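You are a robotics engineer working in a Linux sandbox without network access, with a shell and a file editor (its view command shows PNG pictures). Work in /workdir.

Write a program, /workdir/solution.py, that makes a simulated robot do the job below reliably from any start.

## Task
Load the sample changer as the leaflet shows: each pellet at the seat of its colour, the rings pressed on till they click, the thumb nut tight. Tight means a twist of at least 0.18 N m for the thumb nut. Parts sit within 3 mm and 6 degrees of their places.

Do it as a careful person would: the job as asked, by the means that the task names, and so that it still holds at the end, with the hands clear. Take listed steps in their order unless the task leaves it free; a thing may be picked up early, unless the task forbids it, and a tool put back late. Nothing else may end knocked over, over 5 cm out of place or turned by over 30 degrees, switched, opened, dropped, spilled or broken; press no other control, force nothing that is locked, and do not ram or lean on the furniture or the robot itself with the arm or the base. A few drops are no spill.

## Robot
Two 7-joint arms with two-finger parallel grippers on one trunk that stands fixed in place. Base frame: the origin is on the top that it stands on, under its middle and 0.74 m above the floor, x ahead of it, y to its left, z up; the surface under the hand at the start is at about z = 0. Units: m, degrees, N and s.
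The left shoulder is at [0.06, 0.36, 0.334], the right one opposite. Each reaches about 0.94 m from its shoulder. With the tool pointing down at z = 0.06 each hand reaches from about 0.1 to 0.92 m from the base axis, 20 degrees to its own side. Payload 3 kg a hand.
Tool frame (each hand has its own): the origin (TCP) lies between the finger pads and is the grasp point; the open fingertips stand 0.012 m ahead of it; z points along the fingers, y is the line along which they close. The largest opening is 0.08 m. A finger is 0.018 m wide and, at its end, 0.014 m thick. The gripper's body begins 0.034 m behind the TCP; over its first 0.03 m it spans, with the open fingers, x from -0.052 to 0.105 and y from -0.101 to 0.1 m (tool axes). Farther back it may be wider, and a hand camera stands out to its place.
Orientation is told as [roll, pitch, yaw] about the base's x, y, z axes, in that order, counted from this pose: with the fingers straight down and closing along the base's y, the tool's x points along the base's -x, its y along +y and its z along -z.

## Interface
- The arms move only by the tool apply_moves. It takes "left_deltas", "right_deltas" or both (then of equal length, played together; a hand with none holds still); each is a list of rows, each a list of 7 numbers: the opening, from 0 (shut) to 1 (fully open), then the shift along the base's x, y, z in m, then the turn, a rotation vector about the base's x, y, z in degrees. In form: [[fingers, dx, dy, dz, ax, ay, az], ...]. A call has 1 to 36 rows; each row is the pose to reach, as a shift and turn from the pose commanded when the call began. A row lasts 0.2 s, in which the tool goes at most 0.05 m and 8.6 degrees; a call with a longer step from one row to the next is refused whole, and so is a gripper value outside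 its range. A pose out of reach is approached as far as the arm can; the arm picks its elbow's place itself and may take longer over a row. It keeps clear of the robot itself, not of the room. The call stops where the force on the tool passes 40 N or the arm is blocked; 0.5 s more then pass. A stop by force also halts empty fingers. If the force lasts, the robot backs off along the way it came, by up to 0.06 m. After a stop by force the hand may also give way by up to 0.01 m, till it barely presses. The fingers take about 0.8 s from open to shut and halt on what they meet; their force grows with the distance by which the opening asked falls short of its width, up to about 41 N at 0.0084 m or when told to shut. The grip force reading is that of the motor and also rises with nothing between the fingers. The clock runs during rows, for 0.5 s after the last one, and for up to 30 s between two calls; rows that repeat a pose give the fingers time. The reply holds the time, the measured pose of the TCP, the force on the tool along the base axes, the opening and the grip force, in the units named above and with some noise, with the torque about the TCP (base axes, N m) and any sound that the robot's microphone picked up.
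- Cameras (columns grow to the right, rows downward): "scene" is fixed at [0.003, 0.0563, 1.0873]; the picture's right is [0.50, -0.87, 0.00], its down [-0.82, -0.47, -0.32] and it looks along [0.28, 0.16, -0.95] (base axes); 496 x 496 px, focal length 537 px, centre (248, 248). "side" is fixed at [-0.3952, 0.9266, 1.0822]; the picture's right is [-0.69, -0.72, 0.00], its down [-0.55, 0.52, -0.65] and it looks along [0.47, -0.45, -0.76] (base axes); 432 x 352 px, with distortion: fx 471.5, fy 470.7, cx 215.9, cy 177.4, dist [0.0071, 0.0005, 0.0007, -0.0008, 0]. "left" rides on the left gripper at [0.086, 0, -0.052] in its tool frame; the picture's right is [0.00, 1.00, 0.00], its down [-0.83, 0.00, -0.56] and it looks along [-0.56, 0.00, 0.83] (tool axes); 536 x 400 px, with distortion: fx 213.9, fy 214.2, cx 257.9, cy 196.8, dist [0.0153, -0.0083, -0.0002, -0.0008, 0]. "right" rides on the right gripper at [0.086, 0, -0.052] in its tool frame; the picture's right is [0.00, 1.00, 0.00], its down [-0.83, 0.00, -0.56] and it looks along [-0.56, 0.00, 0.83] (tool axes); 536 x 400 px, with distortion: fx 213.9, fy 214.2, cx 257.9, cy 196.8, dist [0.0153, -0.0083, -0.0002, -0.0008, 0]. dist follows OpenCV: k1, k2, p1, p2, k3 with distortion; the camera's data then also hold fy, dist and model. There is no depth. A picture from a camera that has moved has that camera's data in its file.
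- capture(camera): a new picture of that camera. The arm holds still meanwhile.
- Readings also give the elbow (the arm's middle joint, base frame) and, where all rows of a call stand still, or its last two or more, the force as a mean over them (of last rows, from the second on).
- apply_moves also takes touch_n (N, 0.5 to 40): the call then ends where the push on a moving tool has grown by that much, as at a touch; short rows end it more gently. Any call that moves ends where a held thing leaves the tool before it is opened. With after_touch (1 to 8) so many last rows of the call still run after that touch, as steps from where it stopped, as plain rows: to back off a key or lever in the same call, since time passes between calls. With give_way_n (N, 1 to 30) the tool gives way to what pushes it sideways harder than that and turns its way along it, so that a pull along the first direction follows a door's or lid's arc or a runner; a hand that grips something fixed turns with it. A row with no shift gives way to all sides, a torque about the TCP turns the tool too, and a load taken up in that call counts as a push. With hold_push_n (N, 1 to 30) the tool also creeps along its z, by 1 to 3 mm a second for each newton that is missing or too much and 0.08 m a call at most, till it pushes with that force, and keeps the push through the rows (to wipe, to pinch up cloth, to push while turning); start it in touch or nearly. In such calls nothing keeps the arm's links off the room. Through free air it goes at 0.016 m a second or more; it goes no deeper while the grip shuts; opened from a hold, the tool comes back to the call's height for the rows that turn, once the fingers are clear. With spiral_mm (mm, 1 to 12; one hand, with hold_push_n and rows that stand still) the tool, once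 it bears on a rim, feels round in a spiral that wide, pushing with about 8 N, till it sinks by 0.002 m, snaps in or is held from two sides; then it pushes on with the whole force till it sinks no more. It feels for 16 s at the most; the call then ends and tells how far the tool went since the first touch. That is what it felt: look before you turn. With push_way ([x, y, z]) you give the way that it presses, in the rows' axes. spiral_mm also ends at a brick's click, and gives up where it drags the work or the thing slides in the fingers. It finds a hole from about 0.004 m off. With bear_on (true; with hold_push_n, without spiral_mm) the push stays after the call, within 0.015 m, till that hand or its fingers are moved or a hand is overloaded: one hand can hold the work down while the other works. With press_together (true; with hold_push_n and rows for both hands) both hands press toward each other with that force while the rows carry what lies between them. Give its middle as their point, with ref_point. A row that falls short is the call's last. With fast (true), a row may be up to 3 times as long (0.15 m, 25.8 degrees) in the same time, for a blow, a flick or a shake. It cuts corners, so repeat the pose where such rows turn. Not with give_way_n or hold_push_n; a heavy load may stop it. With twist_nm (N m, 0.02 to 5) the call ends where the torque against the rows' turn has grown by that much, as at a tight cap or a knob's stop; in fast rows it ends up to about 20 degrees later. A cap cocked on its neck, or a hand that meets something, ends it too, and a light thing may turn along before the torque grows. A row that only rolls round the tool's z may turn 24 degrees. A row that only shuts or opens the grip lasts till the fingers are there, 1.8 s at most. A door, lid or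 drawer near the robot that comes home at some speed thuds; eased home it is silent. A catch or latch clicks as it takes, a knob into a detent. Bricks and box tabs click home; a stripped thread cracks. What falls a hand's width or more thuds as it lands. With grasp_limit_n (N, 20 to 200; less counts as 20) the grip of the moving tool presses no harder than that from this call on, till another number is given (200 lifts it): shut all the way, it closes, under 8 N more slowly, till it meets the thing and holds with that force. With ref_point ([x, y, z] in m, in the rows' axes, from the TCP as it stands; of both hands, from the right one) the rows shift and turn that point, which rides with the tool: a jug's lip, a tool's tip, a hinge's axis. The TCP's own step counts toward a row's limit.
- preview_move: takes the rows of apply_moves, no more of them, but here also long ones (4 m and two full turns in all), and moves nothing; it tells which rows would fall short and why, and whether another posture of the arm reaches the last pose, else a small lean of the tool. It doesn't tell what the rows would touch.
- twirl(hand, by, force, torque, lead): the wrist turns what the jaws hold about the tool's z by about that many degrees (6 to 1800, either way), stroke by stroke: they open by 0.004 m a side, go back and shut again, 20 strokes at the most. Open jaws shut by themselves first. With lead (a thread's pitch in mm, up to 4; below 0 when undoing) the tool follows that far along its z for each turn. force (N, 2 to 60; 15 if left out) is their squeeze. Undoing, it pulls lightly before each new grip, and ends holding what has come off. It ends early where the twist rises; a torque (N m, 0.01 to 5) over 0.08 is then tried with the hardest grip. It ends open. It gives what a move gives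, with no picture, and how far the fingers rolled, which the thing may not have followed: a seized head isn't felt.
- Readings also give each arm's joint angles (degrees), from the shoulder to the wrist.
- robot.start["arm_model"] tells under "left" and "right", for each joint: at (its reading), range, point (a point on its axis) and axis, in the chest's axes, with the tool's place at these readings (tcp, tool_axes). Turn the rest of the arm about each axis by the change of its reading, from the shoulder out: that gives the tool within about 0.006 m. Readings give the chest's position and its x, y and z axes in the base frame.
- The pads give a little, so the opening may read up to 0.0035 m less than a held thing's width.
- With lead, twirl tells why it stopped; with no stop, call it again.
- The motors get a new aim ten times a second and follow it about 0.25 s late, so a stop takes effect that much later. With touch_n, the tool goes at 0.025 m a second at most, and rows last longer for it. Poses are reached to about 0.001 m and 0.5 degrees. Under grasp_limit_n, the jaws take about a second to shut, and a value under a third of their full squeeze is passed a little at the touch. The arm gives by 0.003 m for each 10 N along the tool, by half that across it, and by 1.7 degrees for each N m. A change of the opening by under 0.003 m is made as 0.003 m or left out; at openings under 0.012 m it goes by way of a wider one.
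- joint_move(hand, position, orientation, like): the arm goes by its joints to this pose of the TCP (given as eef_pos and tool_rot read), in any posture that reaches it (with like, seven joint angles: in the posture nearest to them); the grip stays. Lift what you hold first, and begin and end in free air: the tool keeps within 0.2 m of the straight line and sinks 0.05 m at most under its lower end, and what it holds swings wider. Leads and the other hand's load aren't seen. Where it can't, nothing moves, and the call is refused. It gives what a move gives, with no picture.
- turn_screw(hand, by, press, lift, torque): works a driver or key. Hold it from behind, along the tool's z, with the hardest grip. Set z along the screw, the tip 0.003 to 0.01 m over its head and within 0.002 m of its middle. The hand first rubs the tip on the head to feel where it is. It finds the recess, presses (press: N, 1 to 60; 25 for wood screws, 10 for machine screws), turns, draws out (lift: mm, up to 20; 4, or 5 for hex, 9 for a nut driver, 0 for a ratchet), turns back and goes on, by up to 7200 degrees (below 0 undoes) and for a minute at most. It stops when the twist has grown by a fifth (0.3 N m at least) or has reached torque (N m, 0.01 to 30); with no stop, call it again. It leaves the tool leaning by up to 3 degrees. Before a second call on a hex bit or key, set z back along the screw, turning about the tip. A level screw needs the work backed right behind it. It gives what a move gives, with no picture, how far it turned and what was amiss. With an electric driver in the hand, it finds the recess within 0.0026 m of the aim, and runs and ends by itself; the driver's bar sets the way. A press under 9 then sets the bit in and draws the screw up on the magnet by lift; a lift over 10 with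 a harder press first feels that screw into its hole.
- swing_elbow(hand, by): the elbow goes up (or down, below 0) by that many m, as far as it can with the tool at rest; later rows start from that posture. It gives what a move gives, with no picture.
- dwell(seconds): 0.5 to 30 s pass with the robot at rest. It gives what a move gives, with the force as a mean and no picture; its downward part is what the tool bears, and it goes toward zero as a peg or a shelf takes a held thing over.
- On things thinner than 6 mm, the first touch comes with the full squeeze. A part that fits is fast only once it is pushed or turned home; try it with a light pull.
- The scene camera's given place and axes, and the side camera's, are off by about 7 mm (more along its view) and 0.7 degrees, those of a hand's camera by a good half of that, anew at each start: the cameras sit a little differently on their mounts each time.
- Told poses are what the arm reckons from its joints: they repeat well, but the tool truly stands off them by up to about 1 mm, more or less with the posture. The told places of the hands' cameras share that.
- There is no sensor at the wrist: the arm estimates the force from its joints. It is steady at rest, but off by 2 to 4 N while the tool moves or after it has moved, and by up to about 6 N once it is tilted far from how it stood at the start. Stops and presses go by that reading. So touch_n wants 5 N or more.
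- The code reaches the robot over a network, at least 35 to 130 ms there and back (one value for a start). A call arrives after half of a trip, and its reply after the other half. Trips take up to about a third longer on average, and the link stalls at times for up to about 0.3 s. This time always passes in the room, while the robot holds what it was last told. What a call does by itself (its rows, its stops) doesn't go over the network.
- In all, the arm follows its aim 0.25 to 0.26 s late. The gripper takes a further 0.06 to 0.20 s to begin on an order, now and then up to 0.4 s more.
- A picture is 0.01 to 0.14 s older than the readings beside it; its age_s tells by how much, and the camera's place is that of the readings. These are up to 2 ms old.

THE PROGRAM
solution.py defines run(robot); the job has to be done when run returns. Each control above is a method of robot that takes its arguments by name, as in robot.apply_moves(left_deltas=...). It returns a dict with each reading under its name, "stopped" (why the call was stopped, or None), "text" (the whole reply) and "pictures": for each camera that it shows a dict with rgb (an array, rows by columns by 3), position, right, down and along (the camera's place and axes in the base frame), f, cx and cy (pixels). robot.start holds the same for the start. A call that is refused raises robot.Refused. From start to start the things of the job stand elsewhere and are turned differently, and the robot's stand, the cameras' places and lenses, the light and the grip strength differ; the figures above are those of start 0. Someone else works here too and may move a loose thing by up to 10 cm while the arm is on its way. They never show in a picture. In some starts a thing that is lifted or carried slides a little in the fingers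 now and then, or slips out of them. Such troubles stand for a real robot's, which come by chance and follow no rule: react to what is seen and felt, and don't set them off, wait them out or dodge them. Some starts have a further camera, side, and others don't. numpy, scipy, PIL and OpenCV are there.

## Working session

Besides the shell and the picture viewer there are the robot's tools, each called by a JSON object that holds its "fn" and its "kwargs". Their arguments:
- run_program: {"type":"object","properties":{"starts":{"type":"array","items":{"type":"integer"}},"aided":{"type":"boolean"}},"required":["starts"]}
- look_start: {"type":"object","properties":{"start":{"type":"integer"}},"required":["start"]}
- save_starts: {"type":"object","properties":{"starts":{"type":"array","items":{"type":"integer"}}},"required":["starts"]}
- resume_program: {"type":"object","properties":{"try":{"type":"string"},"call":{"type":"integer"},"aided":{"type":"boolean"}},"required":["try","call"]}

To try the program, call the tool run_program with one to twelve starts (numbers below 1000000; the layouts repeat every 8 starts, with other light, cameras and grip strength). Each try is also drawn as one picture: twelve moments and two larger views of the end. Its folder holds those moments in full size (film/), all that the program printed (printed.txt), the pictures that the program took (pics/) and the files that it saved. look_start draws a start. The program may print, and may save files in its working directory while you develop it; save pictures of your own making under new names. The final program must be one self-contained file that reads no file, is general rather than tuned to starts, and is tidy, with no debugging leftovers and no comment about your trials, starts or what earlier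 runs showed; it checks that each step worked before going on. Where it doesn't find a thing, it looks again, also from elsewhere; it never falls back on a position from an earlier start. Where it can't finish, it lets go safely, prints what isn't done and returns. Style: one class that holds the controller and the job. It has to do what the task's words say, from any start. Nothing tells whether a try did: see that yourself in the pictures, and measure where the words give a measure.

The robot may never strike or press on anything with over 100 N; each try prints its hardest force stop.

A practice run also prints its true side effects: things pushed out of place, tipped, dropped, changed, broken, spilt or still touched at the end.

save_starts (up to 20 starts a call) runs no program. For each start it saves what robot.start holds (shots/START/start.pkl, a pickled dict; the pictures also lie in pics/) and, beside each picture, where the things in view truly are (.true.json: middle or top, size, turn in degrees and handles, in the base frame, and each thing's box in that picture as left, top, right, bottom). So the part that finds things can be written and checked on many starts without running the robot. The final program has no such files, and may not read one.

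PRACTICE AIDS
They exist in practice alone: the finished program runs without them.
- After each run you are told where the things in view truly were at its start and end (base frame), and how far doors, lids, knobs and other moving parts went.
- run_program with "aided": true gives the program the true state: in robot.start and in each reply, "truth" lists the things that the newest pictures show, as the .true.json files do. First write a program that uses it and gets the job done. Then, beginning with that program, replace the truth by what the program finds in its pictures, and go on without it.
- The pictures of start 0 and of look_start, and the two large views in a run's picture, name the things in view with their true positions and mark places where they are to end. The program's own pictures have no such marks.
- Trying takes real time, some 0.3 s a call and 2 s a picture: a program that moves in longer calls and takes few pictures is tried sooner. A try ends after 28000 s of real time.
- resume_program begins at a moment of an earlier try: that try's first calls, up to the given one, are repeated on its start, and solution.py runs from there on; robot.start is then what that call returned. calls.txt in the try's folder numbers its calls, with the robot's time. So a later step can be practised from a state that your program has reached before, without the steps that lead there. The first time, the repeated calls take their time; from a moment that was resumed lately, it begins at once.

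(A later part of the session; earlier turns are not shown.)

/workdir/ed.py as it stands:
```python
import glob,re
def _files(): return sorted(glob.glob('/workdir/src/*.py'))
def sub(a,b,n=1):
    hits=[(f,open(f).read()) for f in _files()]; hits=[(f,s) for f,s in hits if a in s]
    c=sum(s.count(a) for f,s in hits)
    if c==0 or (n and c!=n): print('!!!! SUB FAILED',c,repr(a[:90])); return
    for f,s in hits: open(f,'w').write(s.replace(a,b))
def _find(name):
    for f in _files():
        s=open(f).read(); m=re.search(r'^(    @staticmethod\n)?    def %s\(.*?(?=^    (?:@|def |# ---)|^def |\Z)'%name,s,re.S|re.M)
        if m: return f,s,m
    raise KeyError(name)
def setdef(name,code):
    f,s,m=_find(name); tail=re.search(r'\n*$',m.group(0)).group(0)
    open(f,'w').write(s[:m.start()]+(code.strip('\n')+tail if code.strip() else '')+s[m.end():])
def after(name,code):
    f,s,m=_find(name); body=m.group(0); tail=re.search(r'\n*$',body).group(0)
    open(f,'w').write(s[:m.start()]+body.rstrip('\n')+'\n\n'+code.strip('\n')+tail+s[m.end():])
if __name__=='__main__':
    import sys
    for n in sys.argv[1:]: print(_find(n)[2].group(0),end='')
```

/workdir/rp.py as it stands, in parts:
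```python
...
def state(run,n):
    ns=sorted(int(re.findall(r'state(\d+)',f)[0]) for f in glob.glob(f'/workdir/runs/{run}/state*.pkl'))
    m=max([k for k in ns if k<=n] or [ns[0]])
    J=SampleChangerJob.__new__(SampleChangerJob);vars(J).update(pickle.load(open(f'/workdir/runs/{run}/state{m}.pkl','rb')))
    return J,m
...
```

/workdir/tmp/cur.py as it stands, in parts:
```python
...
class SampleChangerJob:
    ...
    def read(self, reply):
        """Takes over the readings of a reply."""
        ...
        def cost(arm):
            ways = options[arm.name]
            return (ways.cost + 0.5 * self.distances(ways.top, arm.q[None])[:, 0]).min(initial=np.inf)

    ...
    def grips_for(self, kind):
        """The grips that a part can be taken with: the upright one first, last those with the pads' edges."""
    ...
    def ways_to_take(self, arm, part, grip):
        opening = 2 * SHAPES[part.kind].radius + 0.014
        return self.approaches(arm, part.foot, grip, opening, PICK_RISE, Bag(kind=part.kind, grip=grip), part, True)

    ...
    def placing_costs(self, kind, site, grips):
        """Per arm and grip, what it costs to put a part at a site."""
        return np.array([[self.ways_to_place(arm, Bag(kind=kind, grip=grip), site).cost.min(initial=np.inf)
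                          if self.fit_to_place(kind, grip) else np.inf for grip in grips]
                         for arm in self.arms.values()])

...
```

```bash
cd /workdir && awk '/^state 125/,/^state 149/' runs/038_start304/log.txt | cut -c1-250 | grep -v 'fit_changer' | head -70; grep -v '^   #' runs/038_start304/log.txt | grep -E '^(state|!|> (take|make_room|slide|rescue)| = choose| = make_room)' | cut -c1-170 | sed -n 18,70p
```

```text
state 125
> make_room ({kind=cup colour=grey foot=[0.1429 0.4692 0.    ] score=0.2097 missed=0 error=0.009979})
 = make_room  -> False cpu2.5
 = choose (cup, (1, 2, 3)) -> (left, {kind=cup colour=grey foot=[0.1429 0.4692 0.    ] score=0.2097 missed=0 error=0.009979}, [ 0.0054  0.     -0.0206 -0.9425], 3) cpu7.4
> take (left, {kind=cup colour=grey foot=[0.1429 0.4692 0.    ] score=0.2097 missed=0 error=0.009979}, [ 0.0054  0.     -0.0206 -0.9425], 3)
   #126 t208 r3.3 apply l n1 g0.67 d[0. 0. 0.]  -> [276.9 203.5  94.3] [  0.4  -0.3 171. ] F[ 2.5  2.1 -1.5] w0.0540  
   #127 t210 r1.5 joint l dq[-2  0  2  0  1  0 -1]  -> [451.1 245.2 131. ] [ -4.   28.4 137.2] F[ 0.2  1.  -1.2] w0.0540  
   #128 t212 r0.8 joint l dq[ 1  0 -1  0  0  0  0]  -> [503.7 282.4 203.2] [-20.  35.  93.] F[1.4 0.9 0. ] w0.0540  
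   #129 t214 r0.9 joint l dq[-1  0  1  0  0  0  0]  -> [436.9 344.9 244.2] [-19.6  29.7  59.7] F[4.1 0.  0.4] w0.0540  
   #130 t215 r0.8 joint l dq[-6  0  6  0  0  0  0]  -> [340.9 433.1 121.5] [-5.  36.2 48.2] F[2.  0.2 0.2] w0.0540  
   #131 t216 r0.6 joint l dq[0 0 0 0 0 0 0]  -> [192.1 499.5  48.8] [-0.3 54.1 31.8] F[ 3.8  0.1 -1.4] w0.0540  
 = take_stock (view133) left {'cup': 3, 'pellet': 5, 'ring': 5, 'spacer': 1, 'cover': 1, 'nut': 1}
 = fit_part ((view133), cup) -> ([ 0.1373  0.4759 -0.0002], 0.6724) cpu0.0
 = fit_part ((view133), cup) -> ([0.1397 0.4749 0.    ], 0.3638) cpu0.0
 = fit_part ((view133), cup) -> ([0.1384 0.4786 0.0001], 0.3895) cpu0.0
   #134 t219 r0.5 apply l n1 g0.67 d[0. 0. 0.]  -> [192.2 499.5  48.8] [-0.1 54.1 31.9] F[ 3.7  0.1 -1.3] w0.0540  
   #135 t220 r0.8 joint l dq[-1  0  1  0  0  0  0]  -> [186.8 507.1  48.9] [-0.2 54.  31.9] F[ 4.  -0.3 -1.1] w0.0540  
 = take_stock (view137) left {'cup': 3, 'pellet': 5, 'ring': 5, 'spacer': 1, 'cover': 1, 'nut': 1}
 = fit_part ((view137), cup) -> ([ 0.1371  0.4761 -0.0001], 0.5974) cpu0.0
 = fit_part ((view137), cup) -> ([ 0.1398  0.4756 -0.0001], 0.3788) cpu0.0
 = fit_part ((view137), cup) -> ([ 0.1374  0.4789 -0.    ], 0.3763) cpu0.0
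   #138 t224 r0.9 apply l n1 g0.67 d[-19.  -11.7 -16.1] {'touch_n': 8} -> [167.2 495.1  32.4] [-0.1 54.1 31.9] F[ 2.8  0.9 -0.1] w0.0540  
   #139 t226 r1.2 apply l n10 g0.67 d[-18.8 -11.9 -16.1] {'touch_n': 8} -> [149.2 483.2  16.5] [-0.1 54.1 31.9] F[3.5 0.6 0.7] w0.0540  
 = fit_part ((view141), cup) -> ([0.1362 0.4755 0.0002], 0.5529) cpu0.0
 = fit_part ((view141), cup) -> ([ 0.1363  0.4766 -0.0003], 0.4926) cpu0.0
 = fit_part ((view141), cup) -> ([ 0.1379  0.4753 -0.0002], 0.5883) cpu0.0
   #142 t229 r0.8 apply l n1 g0.00 d[0. 0. 0.]  -> [149.1 483.2  16.5] [-0.1 54.1 31.9] F[3.2 0.6 0.3] w0.0000  
   #143 t231 r0.9 apply l n1 g0.67 d[0. 0. 0.]  -> [149.1 483.2  16.5] [-0.1 54.1 31.9] F[3.2 0.6 0.2] w0.0540  
   #144 t232 r0.8 apply l n2 g0.67 d[37.2 23.6 32.2]  -> [186.6 506.7  48.5] [-0.1 54.  31.9] F[-0.2 -0.4 -0.3] w0.0540  
! take the cup wasn't caught
state 144
> make_room ({kind=cup colour=grey foot=[ 0.1371  0.4761 -0.0001] score=0.2681 missed=0 error=0.001807})
 = make_room  -> False cpu0.0
 = choose (cup, (1, 2, 3)) -> (left, {kind=cup colour=grey foot=[ 0.1371  0.4761 -0.0001] score=0.2681 missed=0 error=0.001807}, [ 0.011   0.     -0.018  -0.7854], 3) cpu4.7
> take (left, {kind=cup colour=grey foot=[ 0.1371  0.4761 -0.0001] score=0.2681 missed=0 error=0.001807}, [ 0.011   0.     -0.018  -0.7854], 3)
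   #145 t237 r2.4 apply l n1 g0.67 d[0. 0. 0.]  -> [186.1 506.8  48.8] [-0.1 54.1 31.9] F[-0.4 -0.5 -0.4] w0.0540  
   #146 t239 r0.8 joint l dq[-1  0  1  0  0  0  0]  -> [181.6 502.5  62. ] [ 0.7 49.8 26.9] F[ 1.1  0.1 -0.6] w0.0540  
   #147 t240 r0.7 joint l dq[-1  0  1  0  0  0  0]  -> [178.5 491.3  59.6] [ 0.2 45.  20.2] F[1.  2.5 1.1] w0.0540  
 = take_stock (view149) left {'cup': 4, 'pellet': 5, 'ring': 5, 'spacer': 1, 'cover': 1, 'nut': 1}
! take the cup isn't where it was seen
state 149
! take the cup isn't where it was seen
state 149
> make_room ({kind=cup colour=grey foot=[ 0.1056  0.4552 -0.    ] score=0.2535 missed=0 error=0.001861})
 = make_room  -> False cpu0.0
! choose no hand can get at the cup
> rescue ({kind=cup colour=grey place=[ 0.1056  0.4552 -0.    ] duds=[]}, {kind=cup lie=[0.1043 0.4549 0.0088 3.0343 0.0028 0.0895] axis=[ 0.0589 -0.1057 -0.9927] tilt=3.
! rescue no hand can get at the stray cup
! recover no hand can get at the stray cup
! recover the lost cup isn't to be seen
state 265
 = choose (cup, (1, 2, 3)) -> (left, {kind=cup colour=grey foot=[0.295  0.5761 0.    ] score=0.1931 missed=0 error=0.00166}, [ 0.      0.     -0.0185  0.    ], 3) cpu0.5
> take (left, {kind=cup colour=grey foot=[0.295  0.5761 0.    ] score=0.1931 missed=0 error=0.00166}, [ 0.      0.     -0.0185  0.    ], 3)
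state 292
 = choose (cup, (1, 2)) -> (left, {kind=cup colour=grey foot=[ 0.2139  0.4128 -0.    ] score=0.2373 missed=0 error=0.001929}, [ 0.0145  0.     -0.0145 -0.7854], 1) cpu5.1
> take (left, {kind=cup colour=grey foot=[ 0.2139  0.4128 -0.    ] score=0.2373 missed=0 error=0.001929}, [ 0.0145  0.     -0.0145 -0.7854], 1)
state 316
> make_room ({kind=cup colour=grey foot=[ 0.108   0.4532 -0.    ] score=0.1654 missed=0 error=0.002149})
 = make_room  -> False cpu0.0
! choose no hand can get at the cup
> rescue ({kind=cup colour=grey place=[ 0.108   0.4532 -0.    ] duds=[]}, {kind=cup lie=[0.1039 0.457  0.0082 3.1149 0.0001 0.0251] axis=[ 0.0161 -0.0266 -0.9995] tilt=3.
! rescue no hand can get at the stray cup
! recover no hand can get at the stray cup
! recover the lost cup isn't to be seen
state 439
> make_room ({kind=cup colour=grey foot=[0.1018 0.4529 0.    ] score=0.02209 missed=0 error=0.005321})
 = make_room  -> False cpu0.0
! choose no hand can get at the cup
> rescue ({kind=cup colour=grey place=[0.1018 0.4529 0.    ] duds=[]}, {kind=cup lie=[0.1046 0.4579 0.0087 3.1435 0.     0.0629] axis=[ 0.04    0.0025 -0.9992] tilt=3.102
! rescue no hand can get at the stray cup
! recover no hand can get at the stray cup
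! recover the lost cup isn't to be seen
state 605
> make_room ({kind=cup colour=grey foot=[0.1053 0.4565 0.    ] score=0.1074 missed=0 error=0.002837})
 = make_room  -> False cpu0.0
! choose no hand can get at the cup
state 640
> make_room ({kind=cup colour=grey foot=[0.1048 0.4549 0.0004] score=0.2 missed=0 error=0.001})
 = make_room  -> False cpu0.0
! choose no hand can get at the cup
state 648
> make_room ({kind=cup colour=grey foot=[ 0.1054  0.4562 -0.0009] score=0.2 missed=0 error=0.001})
 = make_room  -> False cpu0.0
! choose no hand can get at the cup
> rescue ({kind=cup colour=grey place=[ 0.1054  0.4562 -0.0009] duds=[]}, {kind=cup lie=[0.1049 0.4574 0.0073 3.1617 0.     0.1   ] axis=[ 0.0632  0.0217 -0.9978] tilt=3.
! rescue no hand can get at the stray cup
! recover no hand can get at the stray cup
! recover the lost cup isn't to be seen
state 764
> make_room ({kind=cup colour=grey foot=[0.1044 0.4554 0.    ] score=0.1671 missed=0 error=0.003604})
 = make_room  -> False cpu0.0
! choose no hand can get at the cup
state 816
> make_room ({kind=cup colour=grey foot=[ 0.106   0.4573 -0.0001] score=0.2 missed=0 error=0.001})
```

```bash
cd /workdir && cat vw.py; cat rp.py; ls runs/038_start304/pics | head -50 | tr '\n' ' '
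```

```text
from rp import *
run=sys.argv[1];ims=[]
half=int(os.environ.get('H',80));sc=int(os.environ.get('S',3))
for a in sys.argv[2:]:
    n=int(a.split(':')[0]);J,v=view_at(run,n)
    im=up(u8(v,False),sc)
    if ':' in a: p=[float(x) for x in a.split(':')[1].split(',')]
    else: p=v.tool_pos+v.tool_rot[:,2]*.015
    ims.append(lab(crop(J,v,im,p,half,sc).copy(),str(n)))
tile(ims,int(os.environ.get('C',3)),'tmp/a.png')
"""replay helpers"""
from lib import *
import re,os
def records(run):
    out=[]
    with open(f'/workdir/runs/{run}/rec.pkl','rb') as f:
        while True:
            try: out.append(pickle.load(f))
            except EOFError: return out
def dec(o):
    if not isinstance(o,dict): return o
    o=dict(o);o['pictures']={k:dict(p,rgb=cv2.imdecode(p['rgb'],1)) for k,p in o.get('pictures',{}).items()};return o
def state(run,n):
    ns=sorted(int(re.findall(r'state(\d+)',f)[0]) for f in glob.glob(f'/workdir/runs/{run}/state*.pkl'))
    m=max([k for k in ns if k<=n] or [ns[0]])
    J=SampleChangerJob.__new__(SampleChangerJob);vars(J).update(pickle.load(open(f'/workdir/runs/{run}/state{m}.pkl','rb')))
    return J,m
_R={}
def recs(run):
    if run not in _R: _R.clear();_R[run]=records(run)
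    return _R[run]
def view_at(run,n,held=None):
    R=recs(run);J,m=state(run,n);J.robot=Bag(start=dec(R[0][2]),Refused=RuntimeError)
    for k in range(max(n-12,0),n+1):
        if isinstance(R[k][2],dict): J.read(R[k][2])
    cam=R[n][1]['camera']
    if held is not None: J.arms[cam].held=held
    return J,J.make_view(cam,dec(R[n][2])['pictures'][cam])
def crop(J,v,im,p,half=70,sc=3):
    c=J.project(v,np.array(p,float)).astype(int);im=np.pad(im,((half*sc,)*2,(half*sc,)*2,(0,0)));return im[c[1]*sc:(c[1]+2*half)*sc,c[0]*sc:(c[0]+2*half)*sc]
000_left.json 000_left.png 000_right.json 000_right.png 000_scene.json 000_scene.png 000_side.json 000_side.png 006_left.json 006_left.png 011_right.json 011_right.png 016_left.json 016_left.png 017_scene.json 017_scene.png 018_side.json 018_side.png 021_right.json 021_right.png 028_left.json 028_left.png 034_left.json 034_left.png 035_scene.json 035_scene.png 036_side.json 036_side.png 041_left.json 041_left.png 046_left.json 046_left.png 050_left.json 050_left.png 057_left.json 057_left.png 068_right.json 068_right.png 072_right.json 072_right.png 077_right.json 077_right.png 083_right.json 083_right.png 089_left.json 089_left.png 094_left.json 094_left.png 099_left.json 099_left.png 
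```

```bash
cd /workdir && rm -f tmp/a.png; H=110 S=2 C=3 python vw.py 038_start304 133:0.137,0.476,0.01 137:0.137,0.476,0.01 141:0.137,0.476,0.01 149:0.12,0.465,0.01 153:0.12,0.465,0.01 156:0.12,0.465,0.01; grep -v '^   #' runs/038_start304/log.txt | grep -E '^(state|!|> (take|make_room|slide|rescue|set_as)| = choose)' | cut -c1-200 | sed -n 68,90p; python ed.py grips_for approaches come_down
```

```text
state 865
 = choose (pellet, (0, 1, 2, 3, 4)) -> (right, {kind=pellet colour=green foot=[0.3945 0.331  0.006 ] score=0.2194 missed=0 error=0.002726}, [ 0.      0.     -0.0175  0.    ], 4) cpu1.8
> take (right, {kind=pellet colour=green foot=[0.3945 0.331  0.006 ] score=0.2194 missed=0 error=0.002726}, [ 0.      0.     -0.0175  0.    ], 4)
state 887
 = choose (pellet, (0, 1, 2, 3)) -> (left, {kind=pellet colour=yellow foot=[0.4045 0.502  0.006 ] score=0.1968 missed=0 error=0.002055}, [ 0.      0.     -0.0175  0.    ], 0) cpu1.2
> take (left, {kind=pellet colour=yellow foot=[0.4045 0.502  0.006 ] score=0.1968 missed=0 error=0.002055}, [ 0.      0.     -0.0175  0.    ], 0)
state 916
 = choose (pellet, (1, 2, 3)) -> (left, {kind=pellet colour=red foot=[0.3981 0.5583 0.006 ] score=0.2328 missed=0 error=0.001804}, [ 0.      0.     -0.0175  0.    ], 3) cpu0.8
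> take (left, {kind=pellet colour=red foot=[0.3981 0.5583 0.006 ] score=0.2328 missed=0 error=0.001804}, [ 0.      0.     -0.0175  0.    ], 3)
state 943
 = choose (pellet, (1, 2)) -> (left, {kind=pellet colour=purple foot=[0.3974 0.4446 0.006 ] score=0.2133 missed=0 error=0.001989}, [ 0.0138  0.     -0.0138 -0.7854], 1) cpu6.6
> take (left, {kind=pellet colour=purple foot=[0.3974 0.4446 0.006 ] score=0.2133 missed=0 error=0.001989}, [ 0.0138  0.     -0.0138 -0.7854], 1)
state 967
 = choose (pellet, (2)) -> (right, {kind=pellet colour=blue foot=[0.4036 0.3872 0.006 ] score=0.2123 missed=0 error=0.001892}, [-0.0098  0.     -0.0169  0.5236], 2) cpu6.3
> take (right, {kind=pellet colour=blue foot=[0.4036 0.3872 0.006 ] score=0.2123 missed=0 error=0.001892}, [-0.0098  0.     -0.0169  0.5236], 2)
state 992
 = choose (ring, (0, 1, 2, 3, 4)) -> (right, {kind=ring colour=black foot=[ 0.2609 -0.0109  0.    ] score=0.1951 missed=0 error=0.002462}, [ 0.     0.    -0.016  0.   ], 1) cpu1.6
> take (right, {kind=ring colour=black foot=[ 0.2609 -0.0109  0.    ] score=0.1951 missed=0 error=0.002462}, [ 0.     0.    -0.016  0.   ], 1)
state 1019
 = choose (ring, (0, 2, 3, 4)) -> (right, {kind=ring colour=black foot=[ 0.1737 -0.0544  0.    ] score=0.2759 missed=0 error=0.002028}, [ 0.     0.    -0.016  0.   ], 4) cpu1.2
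> take (right, {kind=ring colour=black foot=[ 0.1737 -0.0544  0.    ] score=0.2759 missed=0 error=0.002028}, [ 0.     0.    -0.016  0.   ], 4)
state 1044
 = choose (ring, (0, 2, 3)) -> (right, {kind=ring colour=black foot=[ 0.0878  0.2016 -0.    ] score=0.2653 missed=0 error=0.002671}, [-0.0047  0.     -0.0174  0.2618], 3) cpu6.2
    def grips_for(self, kind):
        """The grips that a part can be taken with: the upright one first, last those with the pads' edges."""
        shape = SHAPES[kind]
        grips = [(0, 0, shape.grasp)]
        grips += [(degrees, 0, shape.grasp + 0.002) for degrees in (-15, 15, -30, 30, -45)]
        grips += [(30, 0.005, shape.grasp + 0.002), (-45, -0.005, shape.grasp + 0.002)]
        grips += [(degrees, 0.0135 * np.sign(degrees), max(shape.wall + 0.002, 0.0165))
                  for degrees in (12, 19, 27, -47, -54)]
        return [np.r_[self.turn("y", np.radians(degrees)) @ [ahead, 0, -height], np.radians(degrees)]
                for degrees, ahead, height in grips]

    def approaches(self, arm, foot, grip, width, rise, held=None, without=None, slant=False):
        """Postures from which the hand can come down by rise till a gripped part stands at foot.

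        It comes straight down, or with slant along the fingers. Gives the postures above and below,
        and what each costs, the cheapest first.
        """
        lean = -grip[3]
        if abs(lean) < 0.05:
            top = self.rolled(arm, self.postures(arm, foot + (rise - grip[2]) * UP, TOOL_DOWN))
        else:
            yaws = np.radians(np.arange(0, 360, 4 if self.off_centre(grip) else 10))
            tools = [self.attitude(yaw, lean) for yaw in yaws]
            top = np.vstack([self.postures(arm, foot + rise * (-tool[:, 2] if slant else UP)
                                           - tool @ TOOL_DOWN @ grip[:3], tool, 0.4) for tool in tools])
        way = self.tool_pose(arm, top)[1][:, :, 2] if slant else -UP
        return self.descents(arm, top, rise * way, width, held, without, 0.003 * slant)

    def come_down(self, arm, pos, rot):
        """Brings the tool down to a place by touch, and makes up on the last stretch for its drift to the side."""
        short = pos + (0.012 * UP if arm.held else -0.028 * rot[:, 2])
        if not self.reach(arm, short, rot, within=0.003, touch_n=TOUCH_FORCE):
            return False
        stopped = self.move(arm, pos + 0.3 * (arm.pos - short), step=0.003, touch_n=TOUCH_FORCE)["stopped"]
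        return np.linalg.norm(arm.pos - pos) < (0.002 if stopped else 0.003)
```

View /workdir/tmp/a.png

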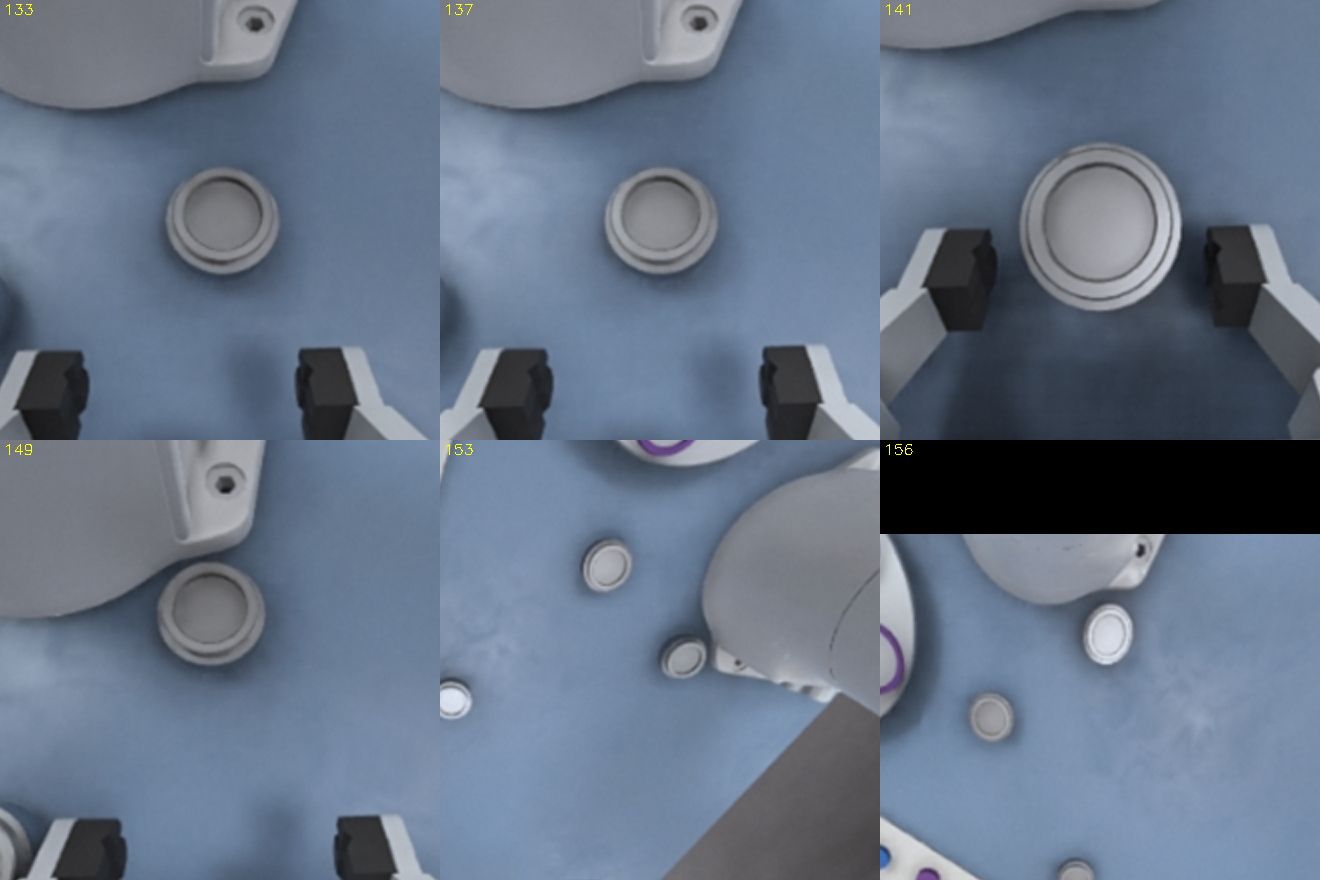

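```bash
cd /workdir && awk '/^state 816/,/^state 865/' runs/038_start304/log.txt | grep -v 'fit_changer' | cut -c1-200 | head -64; cat > t43.py <<'EOF'
from rp import *
J,m=state('038_start304',125); J.robot=Bag(Refused=RuntimeError)
np.set_printoptions(suppress=True,precision=2,linewidth=200)
grips=J.grips_for('cup')
for p in J.parts:
    if p.kind=='cup':
        print(p.foot,p.score)
        for a in J.arms.values(): print('  ',a.name,np.array([J.ways_to_take(a,p,g).cost.min(initial=60) for g in grips]))
for s in (1,2,3): print(s,J.placing_costs('cup',s,grips))
EOF
python t43.py
```

```text
state 816
> make_room ({kind=cup colour=grey foot=[ 0.106   0.4573 -0.0001] score=0.2 missed=0 error=0.001})
 = make_room  -> False cpu0.0
 = choose (cup, (2)) -> (left, {kind=cup colour=grey foot=[ 0.106   0.4573 -0.0001] score=0.2 missed=0 error=0.001}, [ 0.0054  0.     -0.0206 -0.9425], 2) cpu3.4
> take (left, {kind=cup colour=grey foot=[ 0.106   0.4573 -0.0001] score=0.2 missed=0 error=0.001}, [ 0.0054  0.     -0.0206 -0.9425], 2)
   #817 t1750 r4.4 apply l n1 g0.67 d[0. 0. 0.]  -> [149.5 672.9 221.1] [  0.    0.1 -22.3] F[2.5 1.7 0.2] w0.0540  
> make_way (left, arr(2, 7))
   #818 t1753 r2.6 joint r dq[0 0 0 0 0 0 0]  -> [459.5 199.2 409.1] [  0.1   0.6 136.3] F[ 0.1 -0.7  3.1] w0.0801  
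   #819 t1755 r2.2 joint r dq[ 3  0 -4  0  2  0 -1]  -> [602.5  19.7 453.3] [ 0.   0.1 50.9] F[1.6 1.3 2.8] w0.0801  
   #820 t1757 r1.6 joint l dq[0 0 0 0 0 0 0]  -> [150.3 613.2 150.6] [-15.8  22.1  13.1] F[1.  1.7 1.3] w0.0540  
   #821 t1758 r1.5 joint l dq[0 0 0 0 0 0 0]  -> [134.6 507.3  48.4] [ 0.  54.1 60.1] F[1.6 1.1 1.3] w0.0540  
 = take_stock (view823) left {'cup': 1, 'pellet': 5, 'ring': 5, 'spacer': 1, 'cover': 1, 'nut': 1}
 = fit_part ((view823), cup) -> ([ 0.1047  0.4557 -0.0001], 0.5287) cpu0.0
 = fit_part ((view823), cup) -> ([ 0.1075  0.4576 -0.0003], 0.3539) cpu0.0
 = fit_part ((view823), cup) -> ([ 0.1049  0.4518 -0.0001], 0.2887) cpu0.0
   #824 t1762 r1.5 apply l n1 g0.67 d[-11.7 -20.4 -15.7] {'touch_n': 8} -> [123.1 487.1  33.2] [ 0.5 53.9 60.4] F[1.9 0.6 1.2] w0.0540  
   #825 t1764 r2.2 apply l n10 g0.67 d[-11.6 -19.7 -16.7] {'touch_n': 8} -> [111.5 467.6  16.5] [ 0.5 53.9 60.3] F[ 1.6  0.4 -0.1] w0.0540  
 = fit_part ((view827), cup) -> ([0.1037 0.455  0.0001], 0.6053) cpu0.0
 = fit_part ((view827), cup) -> ([ 0.1054  0.4556 -0.0005], 0.5426) cpu0.0
 = fit_part ((view827), cup) -> ([ 0.1021  0.459  -0.0002], 0.3352) cpu0.0
   #828 t1768 r1.9 apply l n1 g0.00 d[0. 0. 0.]  -> [111.4 467.5  16.4] [ 0.5 53.9 60.4] F[1.5 0.2 0. ] w0.0384  
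   #829 t1769 r1.9 apply l n4 g0.00 d[22.3 38.4 32.3]  -> [134.  506.2  48.7] [ 0.5 53.9 60.3] F[ 0.2  0.8 -1.3] w0.0384  
> place (left)
> set_aside (left)
   #830 t1773 r4.9 joint l dq[0 0 0 0 0 0 0]  -> [304.1 435.3 141.4] [-4.9 54.5 -5.3] F[ 1.2  0.4 -0.5] w0.0384  
   #831 t1774 r2.3 joint l dq[ 1  0 -1  0  0  0  0]  -> [379.9 275.6 112.6] [  0.1  55.4 -45.1] F[0.7 0.6 0.8] w0.0384  
   #832 t1776 r2.1 joint l dq[-1  0  1  0  0  0  0]  -> [320.4  55.1  71.6] [ -0.2  54.  -88.2] F[1.2 0.9 1.8] w0.0384  
 = measure_grip (view834, {kind=cup colour=grey grip=[ 0.0045  0.     -0.0215 -0.9425] width=0.04 site=2 tries=1 stray=None}) -> ([ 0.0044  0.0002 -0.0214 -0.9424], 0.5483) cpu0.1
 = take_stock (view834) left {'cup': 0, 'pellet': 5, 'ring': 5, 'spacer': 1, 'cover': 1, 'nut': 1}
   #835 t1780 r3.5 apply l n2 g0.00 d[ -0.    0.1 -43.1] {'touch_n': 8} -> [320.7  56.2  28. ] [ -0.2  54.  -88. ] F[1.5 1.  1.4] w0.0384  
   #836 t1783 r4.3 apply l n12 g0.00 d[ -0.3  -0.9 -16.5] {'touch_n': 8} -> [320.7  55.   16.6] [ -0.1  54.  -88. ] F[0.8 0.9 4.1] w0.0384 STOP stopped in row 11 (left hand): the force on the tool cha
   #837 t1784 r1.1 apply l n1 g0.60 d[0. 0. 0.]  -> [320.1  54.3  16.5] [ -0.1  54.  -88. ] F[0.9 1.2 3.5] w0.0486  
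   #838 t1785 r1.2 apply l n4 g0.60 d[ 0.  0. 55.]  -> [320.1  54.8  71.7] [ -0.1  53.9 -88. ] F[-0.8  0.7  0.7] w0.0486  
state 838
 = choose (cup, (2)) -> (right, {kind=cup colour=grey foot=[0.32 0.07 0.  ] score=0.2 missed=0 error=0.003}, [-0.0053  0.     -0.0198  0.2618], 2) cpu7.7
> take (right, {kind=cup colour=grey foot=[0.32 0.07 0.  ] score=0.2 missed=0 error=0.003}, [-0.0053  0.     -0.0198  0.2618], 2)
   #839 t1794 r5.9 apply r n1 g0.67 d[0. 0. 0.]  -> [602.5  20.1 452.9] [ 0.   0.1 51.1] F[-1.3 -0.8  2. ] w0.0540  
> make_way (right, arr(2, 7))
   #840 t1796 r1.8 joint l dq[-1  0  1  0  0  0  0]  -> [464.2 234.  180.6] [ 31.   39.1 -27.1] F[-0.3  0.   1.9] w0.0486  
   #841 t1798 r1.4 joint l dq[-1  0  1  0  0  0  0]  -> [407.8 602.5 383.7] [27.4  6.2 42.6] F[ 2.7 -0.9 -0.6] w0.0486  
   #842 t1800 r1.2 joint l dq[0 0 0 0 0 0 0]  -> [ 47.8 741.6 463.2] [  0.   -0.1 111. ] F[1.4 1.5 0.6] w0.0486  
   #843 t1803 r2.2 joint r dq[-3  0  3  0 -2  0  1]  -> [500.2  93.2 245.6] [  7.7   0.  144.2] F[-1.9  1.8  2.5] w0.0540  
   #844 t1805 r1.9 joint r dq[-4  0  4  0 -2  0  2]  -> [326.9  82.4  73.3] [  -0.1  -15.  -119.9] F[-0.7  3.4  3.2] w0.0540  
 = take_stock (view846) right {'cup': 1, 'pellet': 5, 'ring': 5, 'spacer': 1, 'cover': 1, 'nut': 1}
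 = fit_part ((view846), cup) -> ([0.3198 0.0695 0.0001], 0.6239) cpu0.0
 = fit_part ((view846), cup) -> ([ 0.3226  0.0709 -0.0002], 0.339) cpu0.0
 = fit_part ((view846), cup) -> ([ 0.3197  0.073  -0.0003], 0.2954) cpu0.0
   #847 t1809 r1.3 apply r n1 g0.67 d[ -3.6  -6.5 -25.5] {'touch_n': 8} -> [323.6  75.9  47.7] [  -0.1  -15.  -120.1] F[-0.5  1.4  0.4] w0.0540  
   #848 t1811 r1.6 apply r n10 g0.67 d[ -3.8  -6.4 -27.1] {'touch_n': 8} -> [319.8  69.4  20.9] [  -0.1  -15.  -120. ] F[-1.   2.   1.7] w0.0540  
 = fit_part ((view850), cup) -> ([0.3198 0.0693 0.0003], 0.452) cpu0.0
 = fit_part ((view850), cup) -> ([ 0.316   0.0707 -0.    ], 0.2332) cpu0.0
   #851 t1814 r1.3 apply r n1 g0.00 d[0. 0. 0.]  -> [319.8  69.4  20.9] [  -0.1  -15.  -120. ] F[-1.1  2.   1.8] w0.0390  
   #852 t1816 r1.7 apply r n4 g0.00 d[ 7.1 12.4 52.8]  -> [326.1  81.8  73.5] [  -0.1  -15.  -120. ] F[-2.2 -0.5  0.3] w0.0390  
> place (right)
> make_way (right, arr(2, 7))
   #853 t1819 r2.9 joint l dq[ 1 -1  0  0  0  0  0]  -> [244.6 784.6 365. ] [-3.6 -2.  -1.3] F[ 0.2  0.7 -0.5] w0.0486  
   #854 t1822 r3.1 joint l dq[0 0 0 0 0 0 0]  -> [427.6 728.1 286.6] [   0.2    0.  -111.9] F[ 1.3 -0.3  0.2] w0.0486  
   #855 t1825 r3.3 joint r dq[ 1  0 -1  0  0  0  0]  -> [217.8 227.  149.4] [ -1.5 -10.3 164.8] F[ 0.1 -1.2  1.6] w0.0390  
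   #856 t1826 r2.1 joint r dq[-1  0  1  0 -1 -1  1]  -> [177.2 263.5  95.4] [ -0.4 -15.1 140.2] F[-1.7  0.9  2.9] w0.0390  
 = measure_grip (view858, {kind=cup colour=grey grip=[-0.0053  0.     -0.0199  0.2618] width=0.04 site=2 tries=1 stray=None}) -> ([-0.0053  0.0003 -0.0199  0.2618], 0.5329) cpu0.2
   #859 t1830 r1.7 apply r n1 g0.00 d[  0.9  -0.3 -24.9] {'touch_n': 8} -> [178.2 262.9  70.3] [  0.  -14.8 140.1] F[-1.2  1.9  0.8] w0.0390  
   #860 t1831 r2.1 apply r n4 g0.00 d[ -0.1   0.3 -11.8] {'touch_n': 8} -> [177.8 263.3  58.9] [  0.  -14.8 140.1] F[-0.4  0.9 -0.5] w0.0390  
   #861 t1834 r3.5 apply r n11 g0.00 d[  0.   0. -12.] {'touch_n': 8} -> [177.7 264.   50.7] [  0.  -14.8 140.1] F[-1.5  1.1  3.4] w0.0390 STOP stopped in row 11 (right hand): the force on the tool ch
   #862 t1836 r1.2 apply r n1 g0.60 d[0. 0. 0.]  -> [177.8 264.1  50.7] [  0.  -14.8 140.1] F[-1.4  1.5  2.9] w0.0480  
[ 0.21  0.41 -0.  ] 0.038127526502014786
   left [60.   15.18  2.19 10.47  4.31  1.1   3.41  0.77  1.94  1.6   2.55  0.16  0.52]
   right [60.   60.    7.01  4.77  1.84  3.45  1.68  3.53  3.96  1.43  0.94 60.   60.  ]
[0.3  0.58 0.  ] 0.1930528340087394
   left [0.92 0.05 0.05 0.02 0.37 0.01 0.38 0.01 0.02 0.01 0.07 0.01 0.63]
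   right [60. 60. 60. 60. 60. 60. 60. 60. 60. 60. 60. 60. 60.]
[0.14 0.47 0.  ] 0.20967447450302035
   left [60.   60.   60.   60.   60.   12.72  9.58  9.75 11.81  6.51  5.21  1.55  0.66]
   right [60. 60. 60. 60. 60. 60. 60. 60. 60. 60. 60. 60. 60.]
1 [[ inf 4.57 1.92 4.29 4.99 0.76 2.89 0.69  inf  inf  inf  inf  inf]
 [0.87 2.17 0.21 0.7  0.35 0.56 0.14 0.65  inf  inf  inf  inf  inf]]
2 [[ inf  inf 8.42  inf  inf  inf  inf  inf  inf  inf  inf  inf  inf]
 [ inf  inf 6.24  inf  inf  inf  inf  inf  inf  inf  inf  inf  inf]]
3 [[3.38 1.91 1.91 1.   1.12 0.04 0.94 0.04  inf  inf  inf  inf  inf]
 [0.   0.05 0.05 0.17 0.1  0.2  0.1  0.2   inf  inf  inf  inf  inf]]
```

```bash
cd /workdir && cat > t44.py <<'EOF'
import re,glob,numpy as np,collections
C=collections.Counter()
for f in sorted(glob.glob('runs/0[23]*/log.txt')):
    L=open(f).read().split('\n> take (')[1:]
    for b in L:
        m=re.match(r'(\w+), \{kind=(\w+) .*?foot=\[([^\]]*)\].*?\}, \[([^\]]*)\]',b)
        if not m: continue
        g=np.array(m[4].split(),float); c,s=np.cos(g[3]),np.sin(g[3]); off=g[0]*c-g[2]*s
        seg=b.split('\n> place')[0].split('\nstate')[0]
        e=re.search(r'! take (.*)',seg)
        key=(round(np.degrees(g[3])),round(off*1e3))
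        C[key,'fail' if e and 'caught' in e[1] else 'blocked' if e and 'round' in e[1] else 'other' if e else 'ok']+=1
        if abs(off)>.009: print(f[5:-8],m[2],m[3],key,e and e[1])
for k in sorted(C): print(k,C[k])
EOF
python t44.py; cat t_takes.py; python ed.py descents gaps
```

```text
021_start110 ring 0.1819 0.3356 0.     (17, 14) the fingers didn't get round the ring
021_start110 ring  0.1818  0.3343 -0.0006 (17, 14) the fingers didn't get round the ring
021_start110 ring  0.1825  0.3344 -0.0004 (17, 14) the fingers didn't get round the ring
021_start110 ring  0.182   0.3344 -0.0007 (17, 14) the fingers didn't get round the ring
021_start110 ring  0.1822  0.3343 -0.0003 (17, 14) the fingers didn't get round the ring
021_start110 ring  0.1821  0.3341 -0.0008 (17, 14) the fingers didn't get round the ring
021_start110 ring  0.1822  0.3344 -0.0003 (17, 14) the fingers didn't get round the ring
021_start110 ring  0.182   0.3344 -0.0007 (17, 14) the fingers didn't get round the ring
021_start110 ring  0.1824  0.3345 -0.0003 (17, 14) the fingers didn't get round the ring
021_start110 ring  0.1823  0.3342 -0.0008 (17, 14) the fingers didn't get round the ring
021_start110 ring  0.1822  0.3344 -0.0003 (17, 14) the fingers didn't get round the ring
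021_start110 ring  0.1819  0.3342 -0.0006 (17, 14) the fingers didn't get round the ring
021_start110 ring  0.1822  0.3345 -0.0003 (17, 14) the fingers didn't get round the ring
021_start110 ring  0.1821  0.3341 -0.0006 (17, 14) the fingers didn't get round the ring
021_start110 ring  0.1822  0.3343 -0.0004 (17, 14) the fingers didn't get round the ring
021_start110 ring 0.1822 0.3345 0.     (17, 14) the fingers didn't get round the ring
025_start104 ring  0.2602 -0.0118 -0.     (27, 14) None
025_start104 nut  0.278  -0.2188  0.     (27, 14) None
036_start203 nut  0.0981 -0.0341  0.     (-54, -14) None
038_start302 nut -0.0034 -0.0948  0.     (12, 14) None
038_start304 cup 0.1429 0.4692 0.     (-54, -13) the cup wasn't caught
038_start304 cup  0.106   0.4573 -0.0001 (-54, -13) None
038_start307 nut  0.0992 -0.0352  0.     (-54, -14) None
038_start310 ring  0.1824  0.3356 -0.     (-54, -14) None
038_start310 nut -0.0035 -0.0976 -0.     (27, 14) None
((-54, -14), 'ok') 3
((-54, -13), 'fail') 1
((-54, -13), 'ok') 1
((-45, -5), 'ok') 10
((-45, -5), 'other') 2
((-45, 0), 'ok') 17
((-45, 0), 'other') 1
((-30, 0), 'ok') 10
((-15, 0), 'ok') 10
((-15, 0), 'other') 7
((0, 0), 'ok') 340
((0, 0), 'other') 20
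((12, 14), 'ok') 1
((15, 0), 'ok') 17
((15, 0), 'other') 2
((17, 14), 'blocked') 16
((27, 14), 'ok') 3
((30, 0), 'ok') 24
((30, 5), 'ok') 9
((30, 5), 'other') 2
from rp import *
D=pickle.load(open('tmp/takes.pkl','rb'));J=job(2)
for a in J.arms.values(): a.calibrated=True
def mk(d):
    v=Bag(**d[7]);v.image=cv2.imdecode(d[5],1).astype(np.float32);v.smooth=cv2.GaussianBlur(v.image,(0,0),.7);v.flow=J.edge_field(v.smooth);v.clear=d[6].astype(np.float32);return v
if __name__=='__main__':
    rng=np.random.default_rng(0);res={}
    for key,d in D.items():
        v=mk(d);kind,g=d[0],d[1];guess=g+np.r_[rng.uniform(-.003,.003,2),0]
        if hasattr(J,'locate'): foot,sup=J.locate(v,kind,guess)
        else:
            f=J.match_part(v,kind,guess,9);foot,sup=J.fit_part([v],kind,f.foot if f else guess)
        P,Dr=J.part_outline(kind,v.pos-foot);ag=J.agreement(v,P+foot,Dr)
        res.setdefault((kind,v.tool_pos[2]<.045),[]).append((np.linalg.norm((foot-g)[:2])*1e3,sup,ag,key))
    for k,r in sorted(res.items()):
        a=np.array([x[:3] for x in r]);print(k,len(r),'err med %.1f max %.1f'%(np.median(a[:,0]),a[:,0].max()),'sup min %.2f med %.2f'%(a[:,1].min(),np.median(a[:,1])),'agr min %.2f med %.2f'%(a[:,2].min(),np.median(a[:,2])),[(x[3][0][4:],x[3][1],round(x[0],1)) for x in r if x[0]>2][:5])
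    def descents(self, arm, top, way, width, held=None, without=None, thrift=0.0):
        """Those of the postures from which a straight way down is free; as approaches.

        As a last resort, the margins may be cut by thrift.
        """
        middle = self.follow(arm, top, way / 2, 2)
        bottom = self.follow(arm, middle, way / 2, 2)
        drift = self.tool_pose(arm, bottom)[0] - self.tool_pose(arm, top)[0] - way
        good = (np.minimum(self.leeway(arm, top), self.leeway(arm, bottom)) > 0.035)
        good &= (np.linalg.norm(drift, axis=1) < 0.004) & (abs(bottom - top).max(1) < 0.6)
        spare, gap = np.ones(len(top)), np.ones(len(top))
        for q, load in ((bottom, None), (top, held), (middle, None)):
            if good.any():
                more = self.gaps(arm, q[good], width, load, without, working=True)
                spare[good], gap[good] = np.minimum(spare[good], more[0]), np.minimum(gap[good], more[1])
                good &= (spare > -thrift) & (gap > 0.001 - thrift)
        top, bottom, spare, gap = top[good], bottom[good], spare[good], gap[good]
        cost = self.strain(arm, bottom) + 2 * (1 - spare / 0.04).clip(0) ** 2 + 8 * (1 - spare / 0.013).clip(0)
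        cost += 3 * (1 - gap / 0.008).clip(0) ** 2 + 3000 * (0.001 - gap).clip(0) + self.bad_luck(arm, top)
        order = np.argsort(cost)
        return Bag(top=top[order], bottom=bottom[order], cost=cost[order])

    def gaps(self, arm, q, width, held=None, without=None, working=False):
        """Per posture, the room to spare toward the robot and the room, and the gap to the job's things.

        While working, the other arm counts as out of the way and the fingertips may skim what is below them.
        """
        centres, radii = self.body(arm, q, width, held)
        other, hand = self.other(arm), len(ARM_BALLS)
        fingers = hand + len(HAND_BALLS)
        load = fingers + 2 * len(FINGER_BALLS)
        pos, rot = self.tool_pose(arm, q)
        berths = np.vstack([FOOT_BERTH + [*each.shoulder[:2], 0, 0] for each in (arm, other)])
        feet = np.vstack([arm.foot[arm.foot[:, 2] < 0.15], other.foot])
        spare = [self.ball_gap(pos[:, None] + HAND_BERTH[:, :3] @ rot.transpose(0, 2, 1), HAND_BERTH[:, 3],
                               berths[:, :3], berths[:, 3])]
        for fixed, margin, last in ((STAND_BALLS, STAND_MARGIN, None), (feet, BODY_MARGIN, None), (berths, 0, hand)):
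            spare.append(self.ball_gap(centres[:, ELBOW_BALL:last], radii[ELBOW_BALL:last],
                                       fixed[:, :3], fixed[:, 3] + margin))
        if not working:
            spare.append(self.arm_gap(other, centres, radii))
        between = np.linalg.norm(centres[:, WRIST_BALL:, None] - centres[:, None, :11], axis=3)
        spare.append((between - radii[WRIST_BALL:, None] - radii[:11]).min((1, 2)) - BODY_MARGIN)
        local = (centres - self.table.centre) @ self.table.axes
        bottoms = centres[..., 2] - radii
        spare.append((TABLE_SIZE[0] / 2 - local[..., 0] - radii).min(1) - WALL_MARGIN)
        overhang = (abs(local[..., :2]) - np.array(TABLE_SIZE) / 2).max(2)
        spare.append(np.maximum(0.16 - overhang, np.minimum(bottoms - 0.28, 0.5 - overhang)).min(1))
        spare.append(bottoms[:, ELBOW_BALL:hand].min(1) - 0.05)
        wide, deep, high = LEAFLET_SIZE
        if self.leaflet is None:
            beyond = np.maximum(bottoms - high - 0.01, -0.1 - local[..., 0] - radii)
            spare.append(beyond[:, ELBOW_BALL:].min(1) - LEAFLET_MARGIN)
        else:
            x, y, z = np.moveaxis((centres - self.leaflet.foot) @ self.leaflet.axes, 2, 0)
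            slope = np.max([(z * deep - x * high) / np.hypot(deep, high), z - high, x - deep - 0.04], 0)
            side = abs(y) - wide / 2
            outside = np.hypot(slope.clip(0), side.clip(0)) + np.maximum(slope, side).clip(None, 0)
            spare.append((outside - radii).min(1) - LEAFLET_MARGIN)
        columns = np.vstack([[0, 0, 9, 0 if working else SHAPES["spacer"].height], self.columns(without)])
        centres[:, fingers:load, 2] += 0.007 * working
        ends = centres[:, 18:].reshape(-1, 3)
        side, above = cdist(ends[:, :2], columns[:, :2]) - columns[:, 2], ends[:, 2:] - columns[:, 3]
        outside = (np.hypot(side.clip(0), above.clip(0)) + np.maximum(side, above).clip(None, 0)).min(1)
        return np.min(spare, 0), (outside.reshape(len(q), len(radii) - 18) - radii[18:]).min(1)
```

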